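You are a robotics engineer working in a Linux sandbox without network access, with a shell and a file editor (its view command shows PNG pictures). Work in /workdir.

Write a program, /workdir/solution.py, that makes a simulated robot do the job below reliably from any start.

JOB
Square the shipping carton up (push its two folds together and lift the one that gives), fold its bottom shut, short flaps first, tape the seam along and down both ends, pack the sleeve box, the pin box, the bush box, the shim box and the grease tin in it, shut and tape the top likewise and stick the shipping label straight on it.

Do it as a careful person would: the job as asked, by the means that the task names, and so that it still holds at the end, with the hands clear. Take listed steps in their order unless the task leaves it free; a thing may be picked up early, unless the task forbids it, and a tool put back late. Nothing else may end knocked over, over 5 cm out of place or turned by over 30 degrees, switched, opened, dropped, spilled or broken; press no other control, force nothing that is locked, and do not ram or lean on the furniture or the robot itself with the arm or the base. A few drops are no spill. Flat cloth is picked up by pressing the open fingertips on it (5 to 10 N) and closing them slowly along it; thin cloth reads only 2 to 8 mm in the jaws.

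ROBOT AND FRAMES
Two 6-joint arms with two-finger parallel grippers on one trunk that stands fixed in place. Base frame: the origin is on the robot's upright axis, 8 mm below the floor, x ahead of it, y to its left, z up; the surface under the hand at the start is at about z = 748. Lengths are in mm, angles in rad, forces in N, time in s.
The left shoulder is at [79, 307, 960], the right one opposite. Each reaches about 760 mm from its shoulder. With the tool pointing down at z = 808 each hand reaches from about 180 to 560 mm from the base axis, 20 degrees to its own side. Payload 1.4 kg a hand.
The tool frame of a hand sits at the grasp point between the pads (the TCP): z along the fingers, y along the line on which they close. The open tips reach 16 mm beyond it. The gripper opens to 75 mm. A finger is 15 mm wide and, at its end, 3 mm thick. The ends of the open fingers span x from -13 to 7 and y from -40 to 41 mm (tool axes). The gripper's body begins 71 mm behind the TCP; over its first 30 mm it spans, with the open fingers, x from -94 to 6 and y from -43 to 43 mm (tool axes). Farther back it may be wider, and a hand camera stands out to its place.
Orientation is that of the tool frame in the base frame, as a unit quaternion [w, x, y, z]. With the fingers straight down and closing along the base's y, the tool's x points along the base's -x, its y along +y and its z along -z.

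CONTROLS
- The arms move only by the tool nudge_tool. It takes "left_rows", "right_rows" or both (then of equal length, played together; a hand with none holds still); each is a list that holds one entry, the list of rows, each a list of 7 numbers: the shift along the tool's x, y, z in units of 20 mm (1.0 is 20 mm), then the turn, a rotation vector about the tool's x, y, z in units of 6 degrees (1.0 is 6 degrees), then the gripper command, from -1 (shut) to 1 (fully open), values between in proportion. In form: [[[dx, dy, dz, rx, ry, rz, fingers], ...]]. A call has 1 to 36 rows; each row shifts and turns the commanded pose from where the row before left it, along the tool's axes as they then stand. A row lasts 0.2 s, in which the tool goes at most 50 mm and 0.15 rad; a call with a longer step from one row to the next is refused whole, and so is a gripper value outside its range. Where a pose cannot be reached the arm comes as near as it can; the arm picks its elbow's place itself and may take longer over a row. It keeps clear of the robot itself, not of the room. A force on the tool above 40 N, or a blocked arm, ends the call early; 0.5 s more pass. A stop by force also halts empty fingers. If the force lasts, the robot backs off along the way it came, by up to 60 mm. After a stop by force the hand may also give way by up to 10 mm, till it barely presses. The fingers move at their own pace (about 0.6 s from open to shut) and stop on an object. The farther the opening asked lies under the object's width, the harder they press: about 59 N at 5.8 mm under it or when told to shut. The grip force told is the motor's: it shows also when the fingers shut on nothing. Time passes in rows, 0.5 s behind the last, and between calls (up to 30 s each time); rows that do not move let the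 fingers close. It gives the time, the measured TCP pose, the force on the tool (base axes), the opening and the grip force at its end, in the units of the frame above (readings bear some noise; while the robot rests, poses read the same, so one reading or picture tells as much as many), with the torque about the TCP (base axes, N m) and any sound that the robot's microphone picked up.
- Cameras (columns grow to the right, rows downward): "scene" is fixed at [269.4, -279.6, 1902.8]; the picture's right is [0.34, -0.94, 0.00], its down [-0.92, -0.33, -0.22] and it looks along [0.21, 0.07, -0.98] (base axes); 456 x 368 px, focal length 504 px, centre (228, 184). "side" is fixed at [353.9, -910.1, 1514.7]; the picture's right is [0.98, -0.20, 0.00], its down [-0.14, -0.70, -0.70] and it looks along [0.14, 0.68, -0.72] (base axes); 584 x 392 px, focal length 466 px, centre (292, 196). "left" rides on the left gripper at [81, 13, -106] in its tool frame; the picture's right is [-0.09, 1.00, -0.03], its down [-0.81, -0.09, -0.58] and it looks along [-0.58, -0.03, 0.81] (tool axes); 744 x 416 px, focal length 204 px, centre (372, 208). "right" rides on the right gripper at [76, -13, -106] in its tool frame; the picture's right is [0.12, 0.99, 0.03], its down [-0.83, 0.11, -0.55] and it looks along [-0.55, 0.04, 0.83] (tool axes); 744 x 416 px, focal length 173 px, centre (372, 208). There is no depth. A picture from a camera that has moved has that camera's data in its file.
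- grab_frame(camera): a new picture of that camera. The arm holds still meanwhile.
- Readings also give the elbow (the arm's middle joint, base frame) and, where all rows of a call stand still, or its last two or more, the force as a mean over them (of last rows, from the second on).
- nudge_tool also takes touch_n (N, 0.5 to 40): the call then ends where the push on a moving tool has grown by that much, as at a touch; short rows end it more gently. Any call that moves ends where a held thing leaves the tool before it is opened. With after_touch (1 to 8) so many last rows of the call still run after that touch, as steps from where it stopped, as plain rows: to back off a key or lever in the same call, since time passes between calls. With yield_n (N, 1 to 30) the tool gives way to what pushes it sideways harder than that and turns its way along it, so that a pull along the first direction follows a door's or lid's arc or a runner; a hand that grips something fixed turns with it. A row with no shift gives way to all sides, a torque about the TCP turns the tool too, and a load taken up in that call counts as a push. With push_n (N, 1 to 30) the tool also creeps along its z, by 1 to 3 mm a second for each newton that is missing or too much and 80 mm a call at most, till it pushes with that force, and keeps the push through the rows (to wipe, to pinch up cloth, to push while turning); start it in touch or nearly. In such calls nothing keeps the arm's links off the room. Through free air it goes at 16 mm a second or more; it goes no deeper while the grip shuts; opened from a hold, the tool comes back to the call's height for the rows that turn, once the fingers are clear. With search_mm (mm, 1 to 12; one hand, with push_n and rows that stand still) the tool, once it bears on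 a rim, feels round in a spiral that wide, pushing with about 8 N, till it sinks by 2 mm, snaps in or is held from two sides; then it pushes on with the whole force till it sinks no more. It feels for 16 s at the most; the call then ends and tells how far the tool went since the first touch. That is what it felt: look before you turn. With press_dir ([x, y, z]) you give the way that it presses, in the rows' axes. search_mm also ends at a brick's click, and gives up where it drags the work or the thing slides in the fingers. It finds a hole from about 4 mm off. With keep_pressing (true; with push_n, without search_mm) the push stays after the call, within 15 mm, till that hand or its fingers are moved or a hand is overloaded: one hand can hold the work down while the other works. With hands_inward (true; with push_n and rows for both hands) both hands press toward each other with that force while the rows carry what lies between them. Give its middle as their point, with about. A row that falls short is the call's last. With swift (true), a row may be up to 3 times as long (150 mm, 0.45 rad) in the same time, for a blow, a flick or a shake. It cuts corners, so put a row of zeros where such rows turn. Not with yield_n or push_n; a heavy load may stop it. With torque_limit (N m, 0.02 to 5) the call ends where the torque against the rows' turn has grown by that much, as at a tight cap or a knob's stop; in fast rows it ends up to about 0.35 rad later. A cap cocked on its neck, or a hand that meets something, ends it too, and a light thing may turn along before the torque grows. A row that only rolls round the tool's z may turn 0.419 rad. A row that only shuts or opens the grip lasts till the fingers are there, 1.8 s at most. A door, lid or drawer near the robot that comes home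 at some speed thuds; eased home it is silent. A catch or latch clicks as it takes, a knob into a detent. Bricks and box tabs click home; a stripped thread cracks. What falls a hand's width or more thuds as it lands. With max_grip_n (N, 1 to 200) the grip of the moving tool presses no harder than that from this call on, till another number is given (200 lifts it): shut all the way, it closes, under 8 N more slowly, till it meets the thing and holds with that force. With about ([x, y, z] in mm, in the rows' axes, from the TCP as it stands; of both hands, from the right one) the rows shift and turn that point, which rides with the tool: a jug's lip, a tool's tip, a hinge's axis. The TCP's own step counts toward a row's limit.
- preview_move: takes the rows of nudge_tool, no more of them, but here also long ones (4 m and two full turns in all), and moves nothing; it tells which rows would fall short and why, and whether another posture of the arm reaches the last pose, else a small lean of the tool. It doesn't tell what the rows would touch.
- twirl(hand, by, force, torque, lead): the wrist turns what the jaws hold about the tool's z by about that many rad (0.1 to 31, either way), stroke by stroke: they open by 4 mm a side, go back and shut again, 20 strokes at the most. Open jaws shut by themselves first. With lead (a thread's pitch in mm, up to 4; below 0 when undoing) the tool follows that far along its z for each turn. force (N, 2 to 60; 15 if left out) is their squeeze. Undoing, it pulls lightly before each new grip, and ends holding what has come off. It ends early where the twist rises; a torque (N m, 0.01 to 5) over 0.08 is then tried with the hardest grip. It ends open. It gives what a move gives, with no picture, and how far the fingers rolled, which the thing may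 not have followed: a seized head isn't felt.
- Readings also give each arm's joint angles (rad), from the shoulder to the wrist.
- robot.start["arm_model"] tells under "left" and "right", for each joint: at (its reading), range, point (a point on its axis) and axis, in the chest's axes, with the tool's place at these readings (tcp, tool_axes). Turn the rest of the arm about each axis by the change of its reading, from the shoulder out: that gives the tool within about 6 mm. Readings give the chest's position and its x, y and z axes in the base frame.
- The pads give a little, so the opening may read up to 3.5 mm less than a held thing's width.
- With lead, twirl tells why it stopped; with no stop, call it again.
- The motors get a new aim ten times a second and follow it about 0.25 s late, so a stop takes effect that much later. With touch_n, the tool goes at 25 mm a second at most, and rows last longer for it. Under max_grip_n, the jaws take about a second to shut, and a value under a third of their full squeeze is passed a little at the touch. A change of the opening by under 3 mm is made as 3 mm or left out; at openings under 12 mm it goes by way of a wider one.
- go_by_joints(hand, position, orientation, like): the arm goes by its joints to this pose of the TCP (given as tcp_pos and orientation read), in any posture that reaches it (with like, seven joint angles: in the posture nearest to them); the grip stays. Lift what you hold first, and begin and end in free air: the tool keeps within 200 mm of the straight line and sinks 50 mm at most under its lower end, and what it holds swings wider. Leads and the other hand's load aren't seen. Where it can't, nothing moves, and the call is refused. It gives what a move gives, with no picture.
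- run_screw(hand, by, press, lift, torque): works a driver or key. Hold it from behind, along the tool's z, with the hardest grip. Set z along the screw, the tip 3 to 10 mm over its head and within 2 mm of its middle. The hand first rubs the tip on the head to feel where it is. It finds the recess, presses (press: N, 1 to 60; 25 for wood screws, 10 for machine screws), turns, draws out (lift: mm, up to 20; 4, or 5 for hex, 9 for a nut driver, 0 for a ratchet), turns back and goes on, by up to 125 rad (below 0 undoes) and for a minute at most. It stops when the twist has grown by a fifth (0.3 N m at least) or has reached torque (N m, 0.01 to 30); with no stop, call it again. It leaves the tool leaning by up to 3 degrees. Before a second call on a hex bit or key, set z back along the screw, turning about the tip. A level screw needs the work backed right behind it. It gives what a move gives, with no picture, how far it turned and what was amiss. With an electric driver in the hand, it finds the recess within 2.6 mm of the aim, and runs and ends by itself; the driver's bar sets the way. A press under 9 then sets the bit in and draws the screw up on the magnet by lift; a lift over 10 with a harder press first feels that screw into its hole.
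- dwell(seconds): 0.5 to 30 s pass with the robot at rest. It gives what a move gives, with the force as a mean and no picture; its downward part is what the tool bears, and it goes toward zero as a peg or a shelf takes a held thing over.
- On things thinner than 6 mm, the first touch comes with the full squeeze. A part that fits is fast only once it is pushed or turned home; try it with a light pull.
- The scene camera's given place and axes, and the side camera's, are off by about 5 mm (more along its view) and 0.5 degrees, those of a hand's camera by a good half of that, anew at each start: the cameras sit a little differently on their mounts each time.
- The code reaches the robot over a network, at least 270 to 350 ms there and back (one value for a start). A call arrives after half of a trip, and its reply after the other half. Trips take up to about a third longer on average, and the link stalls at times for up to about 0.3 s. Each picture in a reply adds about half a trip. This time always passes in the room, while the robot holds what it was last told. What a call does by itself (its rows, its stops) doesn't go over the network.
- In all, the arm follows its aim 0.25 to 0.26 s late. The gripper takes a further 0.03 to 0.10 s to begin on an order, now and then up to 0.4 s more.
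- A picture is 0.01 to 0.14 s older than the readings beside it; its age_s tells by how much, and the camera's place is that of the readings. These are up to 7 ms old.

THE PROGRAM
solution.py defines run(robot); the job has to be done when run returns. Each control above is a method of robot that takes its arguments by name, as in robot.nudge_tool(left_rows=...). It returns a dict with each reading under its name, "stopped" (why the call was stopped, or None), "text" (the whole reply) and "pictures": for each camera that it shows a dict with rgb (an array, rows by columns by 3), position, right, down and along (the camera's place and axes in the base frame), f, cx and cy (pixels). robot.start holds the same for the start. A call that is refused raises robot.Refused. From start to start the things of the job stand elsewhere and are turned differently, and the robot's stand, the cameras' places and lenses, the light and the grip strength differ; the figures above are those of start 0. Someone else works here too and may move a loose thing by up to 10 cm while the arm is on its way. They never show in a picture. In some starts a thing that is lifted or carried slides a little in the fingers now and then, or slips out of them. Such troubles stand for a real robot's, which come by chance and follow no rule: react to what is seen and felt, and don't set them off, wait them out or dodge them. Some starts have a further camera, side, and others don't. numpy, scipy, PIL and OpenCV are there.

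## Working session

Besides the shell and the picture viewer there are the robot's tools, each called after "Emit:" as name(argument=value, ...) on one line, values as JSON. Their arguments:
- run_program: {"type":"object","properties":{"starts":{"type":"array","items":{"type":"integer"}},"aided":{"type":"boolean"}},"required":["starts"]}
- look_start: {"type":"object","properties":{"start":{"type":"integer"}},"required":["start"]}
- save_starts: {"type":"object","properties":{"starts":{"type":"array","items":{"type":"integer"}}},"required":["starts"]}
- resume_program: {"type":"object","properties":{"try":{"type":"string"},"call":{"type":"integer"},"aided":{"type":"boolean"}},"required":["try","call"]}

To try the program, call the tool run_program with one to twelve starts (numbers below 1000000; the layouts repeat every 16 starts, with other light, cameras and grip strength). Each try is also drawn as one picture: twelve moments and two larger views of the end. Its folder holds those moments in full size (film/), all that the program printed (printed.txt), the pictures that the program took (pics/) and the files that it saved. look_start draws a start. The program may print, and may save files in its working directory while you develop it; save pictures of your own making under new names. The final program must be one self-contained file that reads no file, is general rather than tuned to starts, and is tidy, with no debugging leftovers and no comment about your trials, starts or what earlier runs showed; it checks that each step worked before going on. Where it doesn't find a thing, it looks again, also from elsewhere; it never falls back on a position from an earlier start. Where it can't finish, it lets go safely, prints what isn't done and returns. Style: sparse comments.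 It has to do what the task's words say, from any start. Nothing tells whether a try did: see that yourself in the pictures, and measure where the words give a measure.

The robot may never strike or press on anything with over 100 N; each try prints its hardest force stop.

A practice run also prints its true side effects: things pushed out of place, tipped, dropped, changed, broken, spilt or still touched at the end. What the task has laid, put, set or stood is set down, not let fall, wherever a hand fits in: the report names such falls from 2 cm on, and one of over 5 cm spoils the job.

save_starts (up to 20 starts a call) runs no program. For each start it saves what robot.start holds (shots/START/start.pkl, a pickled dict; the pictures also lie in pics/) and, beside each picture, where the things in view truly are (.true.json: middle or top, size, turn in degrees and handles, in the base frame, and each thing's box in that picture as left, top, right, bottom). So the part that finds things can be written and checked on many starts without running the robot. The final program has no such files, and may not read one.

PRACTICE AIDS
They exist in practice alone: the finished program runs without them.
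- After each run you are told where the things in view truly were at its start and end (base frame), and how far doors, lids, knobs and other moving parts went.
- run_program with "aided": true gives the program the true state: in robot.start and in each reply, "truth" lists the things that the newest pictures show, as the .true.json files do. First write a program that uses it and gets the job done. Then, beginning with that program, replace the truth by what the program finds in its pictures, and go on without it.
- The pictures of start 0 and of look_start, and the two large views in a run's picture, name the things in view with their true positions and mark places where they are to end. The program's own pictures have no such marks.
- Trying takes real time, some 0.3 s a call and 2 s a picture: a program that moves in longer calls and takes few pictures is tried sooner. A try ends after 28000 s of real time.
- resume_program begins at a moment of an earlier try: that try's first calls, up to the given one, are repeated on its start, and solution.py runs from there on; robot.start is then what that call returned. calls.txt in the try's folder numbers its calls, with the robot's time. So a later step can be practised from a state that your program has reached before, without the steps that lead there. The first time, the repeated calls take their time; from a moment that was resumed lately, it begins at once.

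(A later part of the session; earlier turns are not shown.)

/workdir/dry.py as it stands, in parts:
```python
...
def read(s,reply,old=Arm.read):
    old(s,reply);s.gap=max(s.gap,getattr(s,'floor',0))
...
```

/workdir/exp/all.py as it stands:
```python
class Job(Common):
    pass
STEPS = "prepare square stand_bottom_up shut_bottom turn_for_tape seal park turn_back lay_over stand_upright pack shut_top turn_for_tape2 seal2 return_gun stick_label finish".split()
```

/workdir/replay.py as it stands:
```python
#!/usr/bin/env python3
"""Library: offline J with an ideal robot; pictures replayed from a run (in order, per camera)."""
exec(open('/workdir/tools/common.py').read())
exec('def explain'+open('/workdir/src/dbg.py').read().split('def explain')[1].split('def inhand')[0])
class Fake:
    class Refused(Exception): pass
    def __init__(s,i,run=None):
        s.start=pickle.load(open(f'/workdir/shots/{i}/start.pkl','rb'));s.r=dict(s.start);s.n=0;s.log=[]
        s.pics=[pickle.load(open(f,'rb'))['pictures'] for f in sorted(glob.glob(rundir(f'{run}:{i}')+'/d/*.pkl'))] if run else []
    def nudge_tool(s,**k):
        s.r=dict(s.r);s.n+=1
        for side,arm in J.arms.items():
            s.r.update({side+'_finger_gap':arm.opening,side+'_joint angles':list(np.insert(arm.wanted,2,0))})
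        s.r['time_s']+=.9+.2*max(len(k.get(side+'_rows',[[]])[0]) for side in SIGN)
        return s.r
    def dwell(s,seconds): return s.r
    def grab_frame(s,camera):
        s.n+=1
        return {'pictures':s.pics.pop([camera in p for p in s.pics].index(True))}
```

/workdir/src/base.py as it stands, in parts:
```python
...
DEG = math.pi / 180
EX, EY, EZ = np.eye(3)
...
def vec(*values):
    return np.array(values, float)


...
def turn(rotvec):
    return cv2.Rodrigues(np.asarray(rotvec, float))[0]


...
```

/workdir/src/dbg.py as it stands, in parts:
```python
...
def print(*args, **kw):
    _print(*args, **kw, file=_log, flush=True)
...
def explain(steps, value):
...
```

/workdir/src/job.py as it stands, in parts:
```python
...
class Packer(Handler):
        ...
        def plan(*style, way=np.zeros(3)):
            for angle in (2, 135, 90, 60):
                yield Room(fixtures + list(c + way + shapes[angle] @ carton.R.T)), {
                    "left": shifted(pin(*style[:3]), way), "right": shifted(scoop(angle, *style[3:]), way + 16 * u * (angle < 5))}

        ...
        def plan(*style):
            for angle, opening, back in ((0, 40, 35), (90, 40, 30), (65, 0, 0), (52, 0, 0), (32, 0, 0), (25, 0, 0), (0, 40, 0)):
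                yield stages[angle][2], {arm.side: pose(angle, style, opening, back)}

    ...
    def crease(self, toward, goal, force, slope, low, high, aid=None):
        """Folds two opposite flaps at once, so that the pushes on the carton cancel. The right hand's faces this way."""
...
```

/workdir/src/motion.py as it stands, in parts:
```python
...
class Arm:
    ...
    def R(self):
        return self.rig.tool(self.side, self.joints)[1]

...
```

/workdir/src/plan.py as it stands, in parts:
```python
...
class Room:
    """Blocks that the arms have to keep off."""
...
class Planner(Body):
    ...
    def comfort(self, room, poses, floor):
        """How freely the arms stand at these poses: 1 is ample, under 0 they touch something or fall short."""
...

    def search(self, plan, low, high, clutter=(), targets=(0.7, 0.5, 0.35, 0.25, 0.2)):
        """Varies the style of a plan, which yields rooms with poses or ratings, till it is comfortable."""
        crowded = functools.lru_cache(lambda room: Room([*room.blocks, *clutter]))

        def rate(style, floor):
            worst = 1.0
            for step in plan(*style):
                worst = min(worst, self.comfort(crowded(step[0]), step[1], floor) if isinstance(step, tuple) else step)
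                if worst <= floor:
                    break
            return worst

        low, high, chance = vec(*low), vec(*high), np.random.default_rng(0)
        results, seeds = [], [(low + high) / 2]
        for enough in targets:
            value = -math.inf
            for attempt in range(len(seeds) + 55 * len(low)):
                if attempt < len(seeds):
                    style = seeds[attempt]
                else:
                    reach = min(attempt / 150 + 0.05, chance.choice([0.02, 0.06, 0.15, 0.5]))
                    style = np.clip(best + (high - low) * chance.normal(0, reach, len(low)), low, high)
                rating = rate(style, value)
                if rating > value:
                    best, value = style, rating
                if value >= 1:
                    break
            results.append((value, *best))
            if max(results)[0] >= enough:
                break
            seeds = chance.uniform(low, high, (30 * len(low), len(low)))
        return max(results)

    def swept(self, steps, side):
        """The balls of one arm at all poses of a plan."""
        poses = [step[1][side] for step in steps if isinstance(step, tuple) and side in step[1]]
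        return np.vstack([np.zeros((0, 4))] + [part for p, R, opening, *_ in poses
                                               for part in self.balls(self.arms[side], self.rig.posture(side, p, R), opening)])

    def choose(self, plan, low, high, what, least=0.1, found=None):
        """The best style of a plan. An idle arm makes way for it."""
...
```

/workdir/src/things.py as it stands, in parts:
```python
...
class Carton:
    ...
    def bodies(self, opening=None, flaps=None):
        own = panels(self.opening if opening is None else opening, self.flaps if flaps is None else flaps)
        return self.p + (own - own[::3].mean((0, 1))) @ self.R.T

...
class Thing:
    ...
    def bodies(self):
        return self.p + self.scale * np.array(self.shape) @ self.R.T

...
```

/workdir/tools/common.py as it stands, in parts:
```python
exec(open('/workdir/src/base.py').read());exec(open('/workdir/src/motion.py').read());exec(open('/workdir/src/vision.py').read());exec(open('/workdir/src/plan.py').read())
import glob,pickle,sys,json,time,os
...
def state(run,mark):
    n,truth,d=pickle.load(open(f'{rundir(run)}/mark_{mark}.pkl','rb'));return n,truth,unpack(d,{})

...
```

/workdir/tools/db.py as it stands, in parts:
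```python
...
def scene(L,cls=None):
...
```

Emit:
run_program(starts=[22], aided=true)

```text
start 22: the program ran to its end; ended at 1636 s after 722 calls; force stops 0; side effects: none; picture: runs/080_start22/film.png
truly, at the start (base frame, mm): shipping carton middle [510.0, -92.0, 750.0], turned -80.0 degrees; sleeve box middle [406.0, 142.0, 762.0], turned -83.0 degrees; shipping carton inside top [469.0, -99.0, 826.0], turned -80.0 degrees; pin box middle [507.0, 183.0, 762.0], turned 64.0 degrees; bush box middle [390.0, 277.0, 764.0], turned 160.0 degrees; shim box middle [563.0, 117.0, 761.0], turned 174.0 degrees; grease tin middle [547.0, 291.0, 763.0], turned 33.0 degrees; shipping label middle [667.0, 138.0, 823.0], turned -92.0 degrees; shipping carton left bottom flap middle [423.0, -72.0, 756.0], turned to 0.0 degrees (shut 90.0, open 0.0); shipping carton front bottom flap middle [426.0, -107.0, 750.0], turned to 0.0 degrees (shut 90.0, open 0.0); shipping carton left wall middle [504.0, -57.0, 756.0], turned to 2.0 degrees (shut 90.0, open 0.0); shipping carton back bottom flap middle [453.0, -255.0, 759.0], turned to 0.0 degrees (shut 90.0, open 0.0); shipping carton back wall middle [538.0, -239.0, 759.0], turned to 178.0 degrees (shut 90.0, open 0.0); shipping carton left top flap middle [585.0, -42.0, 756.0], turned to 0.0 degrees (shut 90.0, open 0.0); shipping carton front top flap middle [595.0, -76.0, 750.0], turned to 0.0 degrees (shut 90.0, open 0.0); shipping carton back top flap middle [623.0, -223.0, 759.0], turned to 0.0 degrees (shut 90.0, open 0.0)
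truly, at the end (base frame, mm): shipping carton middle [556.0, -132.0, 798.0], turned -54.0 degrees; sleeve box middle [463.0, -150.0, 769.0], turned -54.0 degrees; shipping carton inside top [494.0, -177.0, 756.0], turned -54.0 degrees; pin box middle [520.0, -218.0, 769.0], turned -53.0 degrees; bush box middle [450.0, -133.0, 800.0], turned -54.0 degrees; shim box middle [528.0, -229.0, 797.0], turned 126.0 degrees; grease tin middle [490.0, -187.0, 799.0], turned -57.0 degrees; shipping label middle [528.0, -153.0, 848.0], turned -144.0 degrees; shipping carton back wall middle [433.0, -224.0, 798.0], turned to 91.0 degrees (shut 90.0, open 0.0); shipping carton back top flap middle [464.0, -202.0, 846.0], turned to 90.1 degrees (shut 90.0, open 0.0); shipping carton right top flap middle [537.0, -238.0, 842.0], turned to 89.9 degrees (shut 90.0, open 0.0); red tape gun middle [538.0, -491.0, 777.0], turned -20.0 degrees; shipping carton right wall middle [560.0, -269.0, 798.0], turned to 89.0 degrees (shut 90.0, open 0.0); shipping carton back bottom flap middle [464.0, -202.0, 750.0], turned to 90.0 degrees (shut 90.0, open 0.0); shipping carton left top flap middle [452.0, -118.0, 842.0], turned to 89.9 degrees (shut 90.0, open 0.0); shipping carton front top flap middle [525.0, -154.0, 846.0], turned to 90.2 degrees (shut 90.0, open 0.0)
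truly, parts that move: shipping carton left bottom flap turns from 90 (shut) to 0 (open) degrees: 0 at the start, 0 to 149.1 on the way, 89.7 at the end; shipping carton front bottom flap turns from 90 (shut) to 0 (open) degrees: 0 at the start, -2.4 to 90.3 on the way, 90 at the end; shipping carton left wall turns from 90 (shut) to 0 (open) degrees: 2 at the start, 2 to 135 on the way, 89 at the end; shipping carton back bottom flap turns from 90 (shut) to 0 (open) degrees: 0 at the start, -2.2 to 90.3 on the way, 90 at the end; shipping carton back wall turns from 90 (shut) to 0 (open) degrees: 178 at the start, 45 to 178 on the way, 91 at the end; shipping carton left top flap turns from 90 (shut) to 0 (open) degrees: 0 at the start, -2.6 to 109.3 on the way, 89.9 at the end; shipping carton front top flap turns from 90 (shut) to 0 (open) degrees: 0 at the start, 0 to 90.3 on the way, 90.2 at the end; shipping carton back top flap turns from 90 (shut) to 0 (open) degrees: 0 at the start, -0.5 to 90.3 on the way, 90.1 at the end
```

```bash
cd /workdir; cat /tmp/o0; ./lg | grep -v "^(\|^[0-9]\|^w=" | cut -c1-150
```

```text
0 [ 467. -251.] TA squ GR SL-17 FAIL stand_bottom_up: there is no room to move the sleeve box 36c 89s cpu8
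1 [ 410. -185.] squ sli TA squ sta fol4 REACH:shut_bottom:l:shut_bottom fol6 mov TA tap TA mov GR mov3 sta pac3 SL pac1 PI pac6 GR pac BU1 FAIL pack: there is no room to move the bush box 258c 704s cpu42
2 [ 431. -180.] squ sta fol4 REACH:shut_bottom:l:shut_bottom fol6 mov tap TA mov mov sta pac3 pac0 PI-22 FAIL pack: there is no room to move the pin box 156c 470s cpu32
3 [ 466. -285.] squ sta fol-12 FAIL shut_bottom: there is no room to fold the flaps 23c 80s cpu8
4 [ 475. -201.] squ SL sta fol0 FAIL shut_bottom: there is no room to fold the flaps 34c 100s cpu9
5 [ 419. -180.] squ sli TA squ sta fol4 REACH:shut_bottom:l:shut_bottom fol6 mov4 TA tap TA mov4 mov-2 FAIL lay_over: there is no room to move the carton 147c 432s cpu52
7 [ 410. -180.] TA squ6 sta fol4 fol6 mov TA tap TA mov mov sta pac3 pac0 PI pac6 pac BU pac6 fol fol hol3 mov2 tap7 TA-26 TA TA sti 369c 1038s cpu33
8 [ 475. -180.] SL BU squ sta fol2 REACH:shut_bottom:l:shut_bottom fol5 mov TA-611 FAIL seal: there is no room to move the tape gun 87c 248s cpu31
9 [ 472. -190.] squ GR SL sli squ sta fol1 REACH:shut_bottom:l:fold_short_flaps fol5 mov TA-605 FAIL seal: there is no room to move the tape gun 93c 270s cpu32
10 [ 442. -180.] TA-632 FAIL square: there is no room to move the tape gun 0c 0s cpu21
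11 [ 423. -279.] squ GR sta fol-5 FAIL shut_bottom: there is no room to fold the flaps 35c 112s cpu9
12 [ 445. -276.] GR squ6 sta fol-8 FAIL shut_bottom: there is no room to fold the flaps 36c 113s cpu11
13 [ 410. -231.] squ BU sli squ5 sta fol2 fol5 mov TA tap TA mov mov4 sta6 pac3 pac1 pac7 GR pac BU pac fol fol5 hol1 mov2 tap TA-5 TA TA sti 378c 1058s cpu42
14 [ 475. -180.] GR BU squ sta fol2 REACH:shut_bottom:l:shut_bottom fol5 mov TA-624 FAIL seal: there is no room to move the tape gun 87c 253s cpu26
15 [ 448. -197.] squ sta fol2 REACH:shut_bottom:l:shut_bottom fol6 mov TA-633 FAIL seal: there is no room to move the tape gun 64c 200s cpu26
table [ 679.  -179.6   -2.2] 0.39 0.57 1.000
leaflet [ 756.  -202.7  -92.1] 0.61 0.67 1.000
flat [499.6 -95.1 -79.3] 0.88 748.0
table [ 674.2 -174.2   -1.7] 0.29 0.56 1.000
leaflet [ 751.  -198.4  -91.8] 0.63 0.86 1.000
label [652.3 134.3 -91.3] 0.31 0.69 1.000
tape gun [ 530.8 -495.3  -19.5] 0.52 0.39 1.000
shim box [549.7 112.8 174.2] 0.59 0.74 0.995
grease tin [535.  289.3  -0.6] 0.58 0.78 1.011
sleeve box [393.4 138.7  97. ] 0.49 0.70 0.995
pin box [494.1 178.6  63.7] 0.62 0.54 0.993
bush box [376.9 274.5 160.3] 0.60 0.73 1.000
== prepare call 51 t 102
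square the carton [ 10.4  35.2 -11.  -22.   38.8 -18.6 -13.5] 0.64 0.64 3r ball[-9, -40, 4]@[522, -282, 872] | 0.65 0r J3 | 1.10 1 arms
track [504.5 -92.6 826.7] [4.8 2.6 0.9] [89.  0.  0.  0.  0.  0.  0. -0. -0.] 0.52
== square call 76 t 178
stand the carton up [0. 0.] 1.0 
track [ 471.6 -178.7  872.5] [-3.4  1.3  0.2] [88.1 -0.3  0.3  1.7 -0.1  0.5  0.  -1.3 -1. ] 0.54
== stand_bottom_up call 90 t 220
fold the flaps [15.4 27.8 82.2 14.4 24.8 69.5] 0.26 0.26 0l ball[-4, 12, -44]@[453, -79, 927] | 0.26 2 arms | 0.31 0r ball[-4, -12, -44]@[486, -279, 9
fold the flaps [-21.7  51.1 126.6  27.3  58.1  76.9] 0.57 0.57 1l ball[88, -14, -120]@[378, -53, 986] | 0.57 3 arms | 0.59 3l J3
track [ 472.8 -179.4  872.5] [ 1.2 -0.7 -9.3] [87.6 51.  87.1 52.5 87.3  0.5  0.  -1.3 -1. ] 0.57
== shut_bottom call 127 t 327
move the carton [76.  41.6 15.4 46.9 37.4  5.8  0. ] 1.0 
track [ 480.2 -176.9  872.5] [5.2 3.1 2.9] [87.4 51.  87.1 52.5 87.3  0.6  0.  -1.3 -1. ] 0.69
== turn_for_tape call 142 t 366
move the tape gun [ 33.7 -90.6 -90.3 -72.6  62.8 180. ] 1.0 
hover 0.43 [ 9.3 -6.5  0. ]
down [ 2.2  2.2 -2.7]
took -0.2 [ 2.8 -1.  -2. ] [ 3.4  7.2 25.9] tilt 0
above [ 6.7 -6.3 25.6] tilt 3
put [ 6.3 -0.6  5.4]
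take the tape gun [180.] 1.0 
hover 0.52 [ 3.7 -2.3  0. ]
down [-0.4 -0.4 -3.1]
took -0.2 [ 0.6 -0.9 -1.8] [ 9.5 -5.1 28.6] tilt 0
tape the seam [ 42.9   5.6  53.9  50.   44.6 -58.8  68.   25. ] 1.0 
on [-121.1  -63.7    0.7]  in [491, -171, 914, -47] tilt 90 []
over [-78.2  20.6   3.2]  in [491, -171, 914, -47] tilt 90 ['heard: rip']
top [-78.   10.3   0.9]  in [491, -171, 914, -47] tilt 90 ['heard: rip']
off [134.1 -12.4  -0.4]  in [491, -171, 914, -47] tilt 90 []
cut [241.1 -64.1  -1.3]  in [491, -171, 914, -47] tilt 90 ['heard: snap']
== seal call 204 t 513
move the tape gun [33.5  0.   0.   0.   0. ] 1.0 
above [14.8 -6.5 23.9] tilt 4
put [ 5.2 -1.6  4.8]
track [ 479.7 -177.4  872.5] [-0.5 -0.6 -0.1] [87.4 90.  90.  90.  90.   0.6  0.  -1.3 -1. ] 0.58
== park call 219 t 544
move the carton [76.4 25.6 11.9 43.6 31.2  0.   0. ] 1.0 
track [ 455.6 -181.1  872.5] [ 0.6 -1.1  1.5] [87.5 90.  90.  90.  90.   0.6  0.  -1.3 -1. ] 0.63
== turn_back call 236 t 582
move the carton [78.2 25.7  0.  33.3 45.2  0.   0.4] 1.0 
track [ 491.1 -178.4  828.2] [ 2.  -3.  -0.4] [86.4 90.  90.  90.  90.   0.6 -0.  -1.3 -1. ] 0.68
== lay_over call 254 t 624
stand the carton up [ -2.2 -21.6] 1.0 
track [ 458.2 -176.4  798. ] [-6.8  3.6  1.6] [87.5 95.6 90.  90.  90.  -0.9  0.7  0.8 -0.2] 0.54
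== stand_upright call 272 t 671
pack the sleeve box [22.8  0.4 -0.4] 0.27 -0.23 2 arms | 0.27 4r ball[88, -14, -120]@[486, -257, 901] | 0.28 5r ball[88, -14, -120]@[486, -258, 861]
take the sleeve box [0.] 0.62 0.62 1r J3 | 1.08 0r J3 | 3.70 1r ball[88, -14, -120]@[423, 10, 903]
hover 0.71 [3.2 1.2 0. ]
down [-3.6 -1.1 -6.4]
MISSED the sleeve box is not between the fingers
sleeve box [391.7 140.3  97. ] 0.46 0.56 0.995
pack the sleeve box [22.8  0.4 -0.4] 0.27 0.27 4r ball[88, -14, -120]@[486, -257, 901] | 0.28 5r ball[88, -14, -120]@[486, -258, 861] | 0.31 5r link
take the sleeve box [0.] 0.61 -0.74 0 arms | -0.07 1 arms | 0.61 1r J3
hover 0.83 [5.  0.3 0. ]
down [-2.8 -2.8 -6.1]
MISSED the sleeve box is not between the fingers
sleeve box [393.6 140.7  96.6] 0.44 0.55 0.995
pack the sleeve box [22.8  0.4 -0.4] 0.27 0.27 4r ball[88, -14, -120]@[486, -257, 901] | 0.28 5r ball[88, -14, -120]@[486, -258, 861] | 0.31 5r link
take the sleeve box [0.] 0.53 -0.71 0 arms | -0.03 1 arms | 0.53 1r J3
hover 0.72 [5.  0.3 0. ]
down [ 0.5  1.4 -2. ]
took 0.0 [ 1.2  2.5 10.5] [-5.4 -7.   2.6] tilt 1
above [ 3.6 12.4  4.7] tilt 1
put [0.5 0.8 9.1]
pack the pin box [20.7 -0.1 -3.3] -0.0 -0.00 5r link | -0.00 5r ball[-85, 34, -81]@[507, -263, 890] | 0.17 4r ball[-82, 36, -62]@[509, -264, 911]
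move the pin box [  8.4 -44.4 -69.3 -80.6   6.8 -30.2] 1.0 
hover 0.7 [-0.4  3.9  0. ]
down [-0.8  0.8 -0.1]
took 0.5 [ 0.   1.8 -2. ] [  5.1 -11.5  13.1] tilt 1
above [  5.2 -11.6  15. ] tilt 0
put [ 1.2 -0.9  0.6]
take the pin box [0.] 1.0 
hover 0.8 [ 2.4 -3.7  0. ]
down [-1.1 -1.7 -3.9]
took 0.5 [ 1.  -0.3 -3.4] [ 8.8 -8.7 15.6] tilt 0
above [-2.1 12.5 16.9] tilt 1
put [ 0.6  1.1 -0. ]
pack the grease tin [-1.9 -0.6  0.9] 0.45 0.45 1r J4 | 0.46 5r ball[-85, 34, -81]@[506, -256, 894] | 0.74 4r ball[-85, 34, -81]@[506, -257, 934]
move the grease tin [  14.1  -19.1 -151.1 -225.   -86.2 -149.1] 1.0 
hover 0.74 [-0.5  2.2  0. ]
down [-3.   0.9 -2.1]
MISSED the grease tin is not between the fingers
grease tin [535.9 288.1   0.2] 0.58 0.91 1.011
move the grease tin [  28.3  -57.  -137.3 -244.3  -68.4 -157.3] 1.0 
hover 0.72 [-1.4 -0.2  0. ]
down [-1.8  0.6 -0.6]
MISSED the grease tin is not between the fingers
grease tin [533.7 288.2   1. ] 0.54 0.81 1.011
move the grease tin [  43.8  -43.1 -139.2 -235.   -67.2   15.5] 1.0 
hover 0.82 [ 2.1 -0.8  0. ]
down [-0.9  0.5  0.4]
MISSED the grease tin is not between the fingers
grease tin [534.1 288.3   0.4] 0.54 0.81 1.011
move the grease tin [  28.3  -57.  -137.3 -244.3  -68.4 -157.3] 1.0 
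hover 0.64 [-0.1 -0.2  0. ]
down [-1.   0.9  1.1]
took 0.3 [0.3 0.1 0.2] [11.8  2.  11.8] tilt 0
above [ 4.4 15.  14. ] tilt 0
put [ 1.2 -2.5  3.3]
take the grease tin [40.1] 1.0 
hover 0.53 [ 3.8 -2.8  0. ]
down [-1.1 -1.4 -0.7]
took 0.0 [-0.5 -0.8  1.5] [ 3.  13.  17.6] tilt 0
above [ 2.  12.3 12. ] tilt 3
put [1.  0.6 4.9]
pack the bush box [-14.8  -0.8  -1. ] 0.72 0.72 1r J4 | 0.73 5r link | 1.10 0 value
move the bush box [  36.1   89.7   56.1 -204.4   -9.1  -29.6] 1.0 
hover 0.74 [ 4.6 -1.2  0. ]
down [-0.2  0.8  0.3]
took 0.2 [-1.8  0.6 -2.8] [-7.3 -4.8 14. ] tilt 1
above [-8.  -7.2 16.2] tilt 0
put [ 1.1 -0.1  1.1]
take the bush box [0.] 1.0 
hover 0.61 [-1.5 -0.1  0. ]
down [-1.3 -1.3 -1.8]
took 0.2 [-0.5 -2.3 -1.8] [-9.2 -6.9 12.9] tilt 1
above [-1.9 12.5 15. ] tilt 1
put [ 0.4 -0.4  2.2]
pack the shim box [-10.2   0.2  11.9] 0.51 0.51 1r J4 | 0.51 0 value | 0.55 5r link
move the shim box [  20.    16.9 -134.4  -48.1  -23.5 -126.7] 1.0 
hover 0.72 [0.5 3.6 0. ]
down [-1.6  2.1 -1.9]
took 0.0 [-0.3 -1.  -1.4] [-10.1  -4.3   9.5] tilt 1
above [-7.7 -7.3  8.4] tilt 2
put [ 2.  -1.4  5.3]
take the shim box [0.] 1.0 
hover 0.6 [ 1.1 -2.4  0. ]
down [-1.4 -0.3 -0.5]
MISSED the shim box is not between the fingers
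shim box [414.9  61.2 150.4] 0.63 0.60 0.995
pack the shim box [-10.2   0.2  11.9] 0.51 0.51 1r J4 | 0.51 0 value | 0.55 5r link
take the shim box [0.] 1.0 
hover 0.61 [1.8 0.8 0. ]
down [-1.5 -3.9 -3.2]
took 0.0 [ 0.1 -2.   1.3] [-6.4 -7.5  7.8] tilt 1
above [-3.6 12.2 10.7] tilt 1
put [ 0.7 -0.7  4.1]
== pack call 546 t 1200
fold the flaps [11.4 25.  86.  10.  32.  79.9] 0.85 
fold the flaps [ 16.1  51.1  99.4 -16.   40.  108.7] 0.3 0.30 2r J4 | 0.31 0r J6 | 0.35 3r J4
hold the short flaps down [-52.6  -1.6 -15.   -7.5] 0.31 0.31 3 arms | 0.34 0r ball[-65, -34, -81]@[412, -240, 849] | 0.40 1r ball[-65, 34, -81]@[478,
bar [-1.5 -7.1 -3.8] ltf=98.3 rtf=114.3 ftf=-0.0 ktf=-0.5 in [475, -167, 756, -83] tilt 90
away ltf=88.5 rtf=82.7 ftf=38.5 ktf=-0.5 in [475, -167, 756, -83] tilt 90
track [ 464.7 -171.6  798. ] [6.5 4.8 1.8] [88.9 95.6 90.  90.  90.  50.9 88.7 48.7 88. ] 0.75
== shut_top call 597 t 1331
move the carton [76.   0.  25.  70.  43.6  0.   0.4] 0.29 0.29 1l ball[88, -14, -120]@[341, 60, 772] | 0.29 2l ball[88, -14, -120]@[398, 89, 772] | 0.
track [ 483.1 -179.9  798. ] [ 8.1  0.1 -3.7] [89.4 95.6 90.  90.  90.  50.9 88.7 48.7 88. ] 0.63
== turn_for_tape2 call 613 t 1375
take the tape gun [180.] 1.0 
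hover 0.65 [8.6 4.2 0. ]
down [-0.7 -0.3 -2.2]
took -0.2 [ 0.2  0.9 -1.2] [ 8.7 -6.9 28.8] tilt 0
tape the seam [ 37.6  14.9  43.8  47.1  49.1 -37.   68.  -31.3] 1.0 
on [-121.7  -61.    -1.8]  in [494, -177, 756, -54] tilt 90 ['heard: rip']
over [-80.2  22.5   1.5]  in [494, -177, 756, -54] tilt 90 []
top [-81.4  12.3  -1.5]  in [494, -177, 756, -54] tilt 90 ['heard: rip']
SHORT 646  row 11 (row 11: the arm would meet the other arm; short by 5.0 mm and 0.017 rad)
SHORT 650  row 2 (row 2: the arm would meet the other arm; short by 4.0 mm and 0.0 rad)
SHORT 652  row 1 (row 1: the arm would meet the other arm; short by 8.0 mm and 0.017 rad)
off [135.1 -10.6   2.5]  in [494, -177, 756, -54] tilt 90 []
cut [242.6 -66.8   2.8]  in [494, -177, 756, -54] tilt 90 ['heard: snap']
== seal2 call 660 t 1490
move the tape gun [ 40.  -70.2 -15.  -15.    8. ] -2.5 -2.50 3r J6 | -2.49 2r J6 | 0.07 2r ball[114, -24, 47]@[589, -518, 767]
move the tape gun [33.5  0.   0.   0.   0.  33.5  0. ] 1.0 
above [ 8.5 -6.1 28.6] tilt 0
put [ 0.7 -1.5 -0.4]
move the tape gun [33.5  0.   0.   0.   0. ] 1.0 
hover 0.54 [7.2 2.5 0. ]
down [-1.4  1.3 -3.2]
took -0.2 [ 1.1  0.5 -1.7] [ 1.6 -5.9 28.5] tilt 0
above [ 2.7  6.3 30.3] tilt 1
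put [ 2.1 -3.3  0.5]
track [ 481.5 -179.7  798. ] [-1.6  0.3  0.5] [89.3 95.6 90.  90.  90.  90.  90.  90.  90. ] 0.65
== return_gun call 690 t 1553
stick the label on [74.9  0.   0.  52.7 13.8 36.8] 1.0 
== stick_label call 721 t 1632
== finish call 722 t 1636
```

View /workdir/runs/080_start22/film.png

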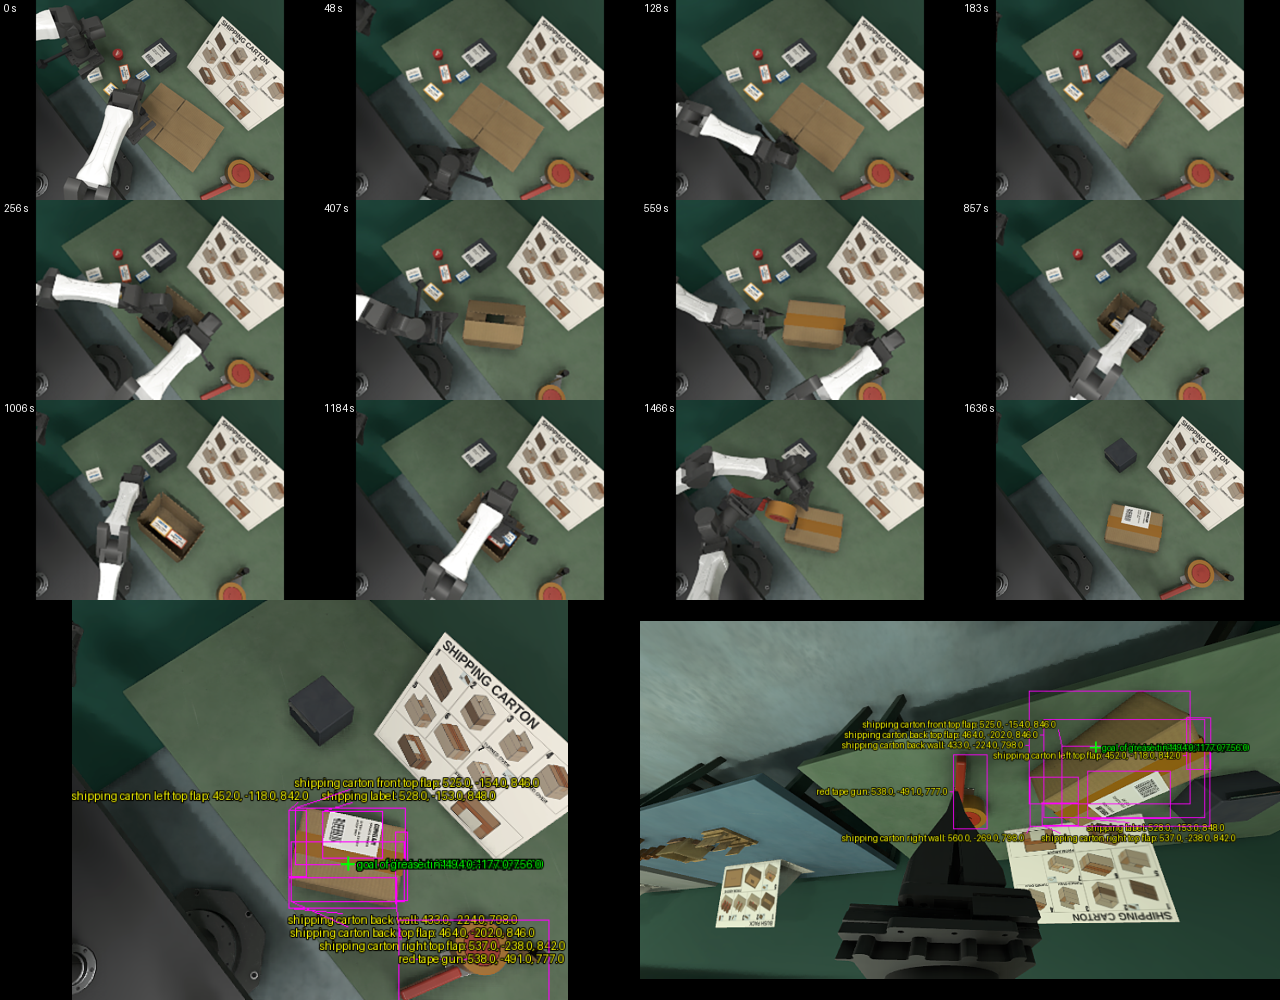

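```bash
cd /workdir && mkdir -p old/src_080 && cp src/*.py old/src_080/ && python3 - <<'EOF'
p='src/plan.py';s=open(p).read()
a=s.index('    def search(');b=s.index('    def swept(')
s=s[:a]+'''    def search(self, plan, low, high, clutter=(), targets=(0.7, 0.5, 0.35, 0.25, 0.2)):
        """Varies the style of a plan, which yields rooms with poses or ratings, till it is comfortable."""
        crowded = functools.lru_cache(lambda room: Room([*room.blocks, *clutter]))

        def rate(style, bound):
            cost, worst = 0.0, 1.0
            for step in plan(*style):
                if isinstance(step, tuple):
                    step = self.comfort(crowded(step[0]), step[1], 1 - (bound - cost) ** (1 / 8))
                cost, worst = cost + max(0, 1 - step) ** 8, min(worst, step)
                if cost >= 0.9999 * bound:
                    return math.inf, worst
            return cost, worst

        low, high, chance = vec(*low), vec(*high), np.random.default_rng(0)
        results, seeds, size = [], [(low + high) / 2], len(low)
        for enough in targets:
            lowest, stride = math.inf, None
            for attempt in range(len(seeds) + 60 * size):
                if attempt < len(seeds):
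                    style = best = seeds[attempt] if attempt == 0 else best
                    style = seeds[attempt]
                else:
                    if stride is None:
                        reach = min(attempt / 100 + 0.05, chance.choice([0.02, 0.06, 0.15, 0.5]))
                        stride = chance.normal(0, reach, size) * (chance.permutation(size) <= chance.integers(size))
                    style = np.clip(best + (high - low) * stride, low, high)
                cost, worst = rate(style, lowest)
                if cost < lowest:
                    best, lowest, value = style, cost, worst
                else:
                    stride = None
                if value >= 1:
                    break
            results.append((value, *best))
            if max(results)[0] >= enough:
                break
            seeds = chance.uniform(low, high, (25 * size, size))
        return max(results)

'''.replace('''                    style = best = seeds[attempt] if attempt == 0 else best
''','')+s[b:]
open(p,'w').write(s)
EOF
cat > tools/maps.py <<'EOF'
exec(open('/workdir/tools/db.py').read())
class Stop(Exception): pass
note=lambda *a: 0
class P(Packer):
    targets=(.5,.1);skip=0
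    def arrange(s,plan,low,high,*a,**k):
        f=s.search(plan,low,high,targets=s.targets)
        if s.skip: s.skip-=1;return f[1:]
        raise Stop(f[0],f[1:],plan)
    choose=arrange
def val(f,*a,why=False):
    try: f(*a)
    except Stop as e: return (e.args[0],vec(*e.args[1]),explain(e.args[2](*e.args[1]),0)) if why else e.args[0]
def stand(J,x,y,h,top,flaps=(0,0,0,0)):
    c=J.carton;c.opening=90*DEG;R=turn((h-90)*DEG*EZ);c.R=turn(-(270 if top else 90)*DEG*R[:,0])@R
    c.flaps=np.zeros((2,4));c.flaps[0]=90*DEG*top;c.flaps[int(top)]=vec(*flaps)*DEG
    c.p=vec(x,y,0);c.p[2]=J.rig.table-c.bodies()[...,2].min()
EOF
cat > /tmp/a.py <<'EOF'
exec(open('/workdir/tools/maps.py').read())
J=scene(6,P);J.standing=[J.carton,J.bench];J.bench.p[0]-=100;J.rig.state[-1]=J.bench.p[2]=740
d=lambda v:'-' if v<-.1 else '_' if v<0 else str(min(9,int(v*10)))
def longs(top): 
    if top: J.crease(-J.carton.ahead, 90, 5.0, 45, (16, 40, 50, -30, 40, 70), (30, 65, 130, -16, 65, 130), 38)
    else: J.crease(J.carton.ahead, 90, 5.0, 45, (-30, 40, 70, 16, 40, 50), (-16, 65, 130, 30, 65, 110))
top=int(sys.argv[1])
for y in (-90,-140,-190,-240):
  row=[]
  for h in (0,12,24):
    out=[]
    for x in (380,420,460,490):
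        stand(J,x,y,h,top);o=d(val(J.fold_short_flaps,102 if top else 148))
        if top: o+=d(val(J.stow,J.items[2],-47,7.4))+d(val(J.stow,J.items[3],47,7.4))
        stand(J,x,y,h,top,(0,60 if top else 88,0,60 if top else 88));o+=d(val(longs,top))
        if top: J.skip=1;o+=d(val(longs,top))
        out.append(o)
    row.append(' '.join(out))
  print(y,' | '.join(row),flush=True)
EOF
export OMP_NUM_THREADS=1; time (python3 /tmp/a.py 0 > /tmp/o0 & python3 /tmp/a.py 1 > /tmp/o1; wait); cat /tmp/o0 /tmp/o1
```

```text
-90 47 47 46 45 | 47 56 56 44 | 47 45 41 2_
-140 47 47 46 37 | 47 46 45 24 | 46 45 32 1-
-190 47 47 26 _5 | 47 46 15 04 | 35 33 0_ --
-240 37 06 -5 -- | 25 06 -3 -_ | 22 -1 -- --
-90 93-9- 93-9- 93-9- 91-90 | 93_9_ 93_9- 93-53 9_-23 | 93153 93113 91_-3 7---3
-140 93_9- 93_9- 93-93 93-7- | 93093 93063 93023 91-_1 | 93232 922_2 923-2 7-0-3
-190 93_9- 9309_ 93063 73-00 | 93163 93130 932_3 910-3 | 9130- 913-2 713-2 6_3-_
-240 93183 93162 431-1 -30-3 | 92322 9230- 423-2 013-3 | 703-3 803-2 503-3 __3-3
real	5m7.853s
user	8m12.390s
sys	0m0.182s
```

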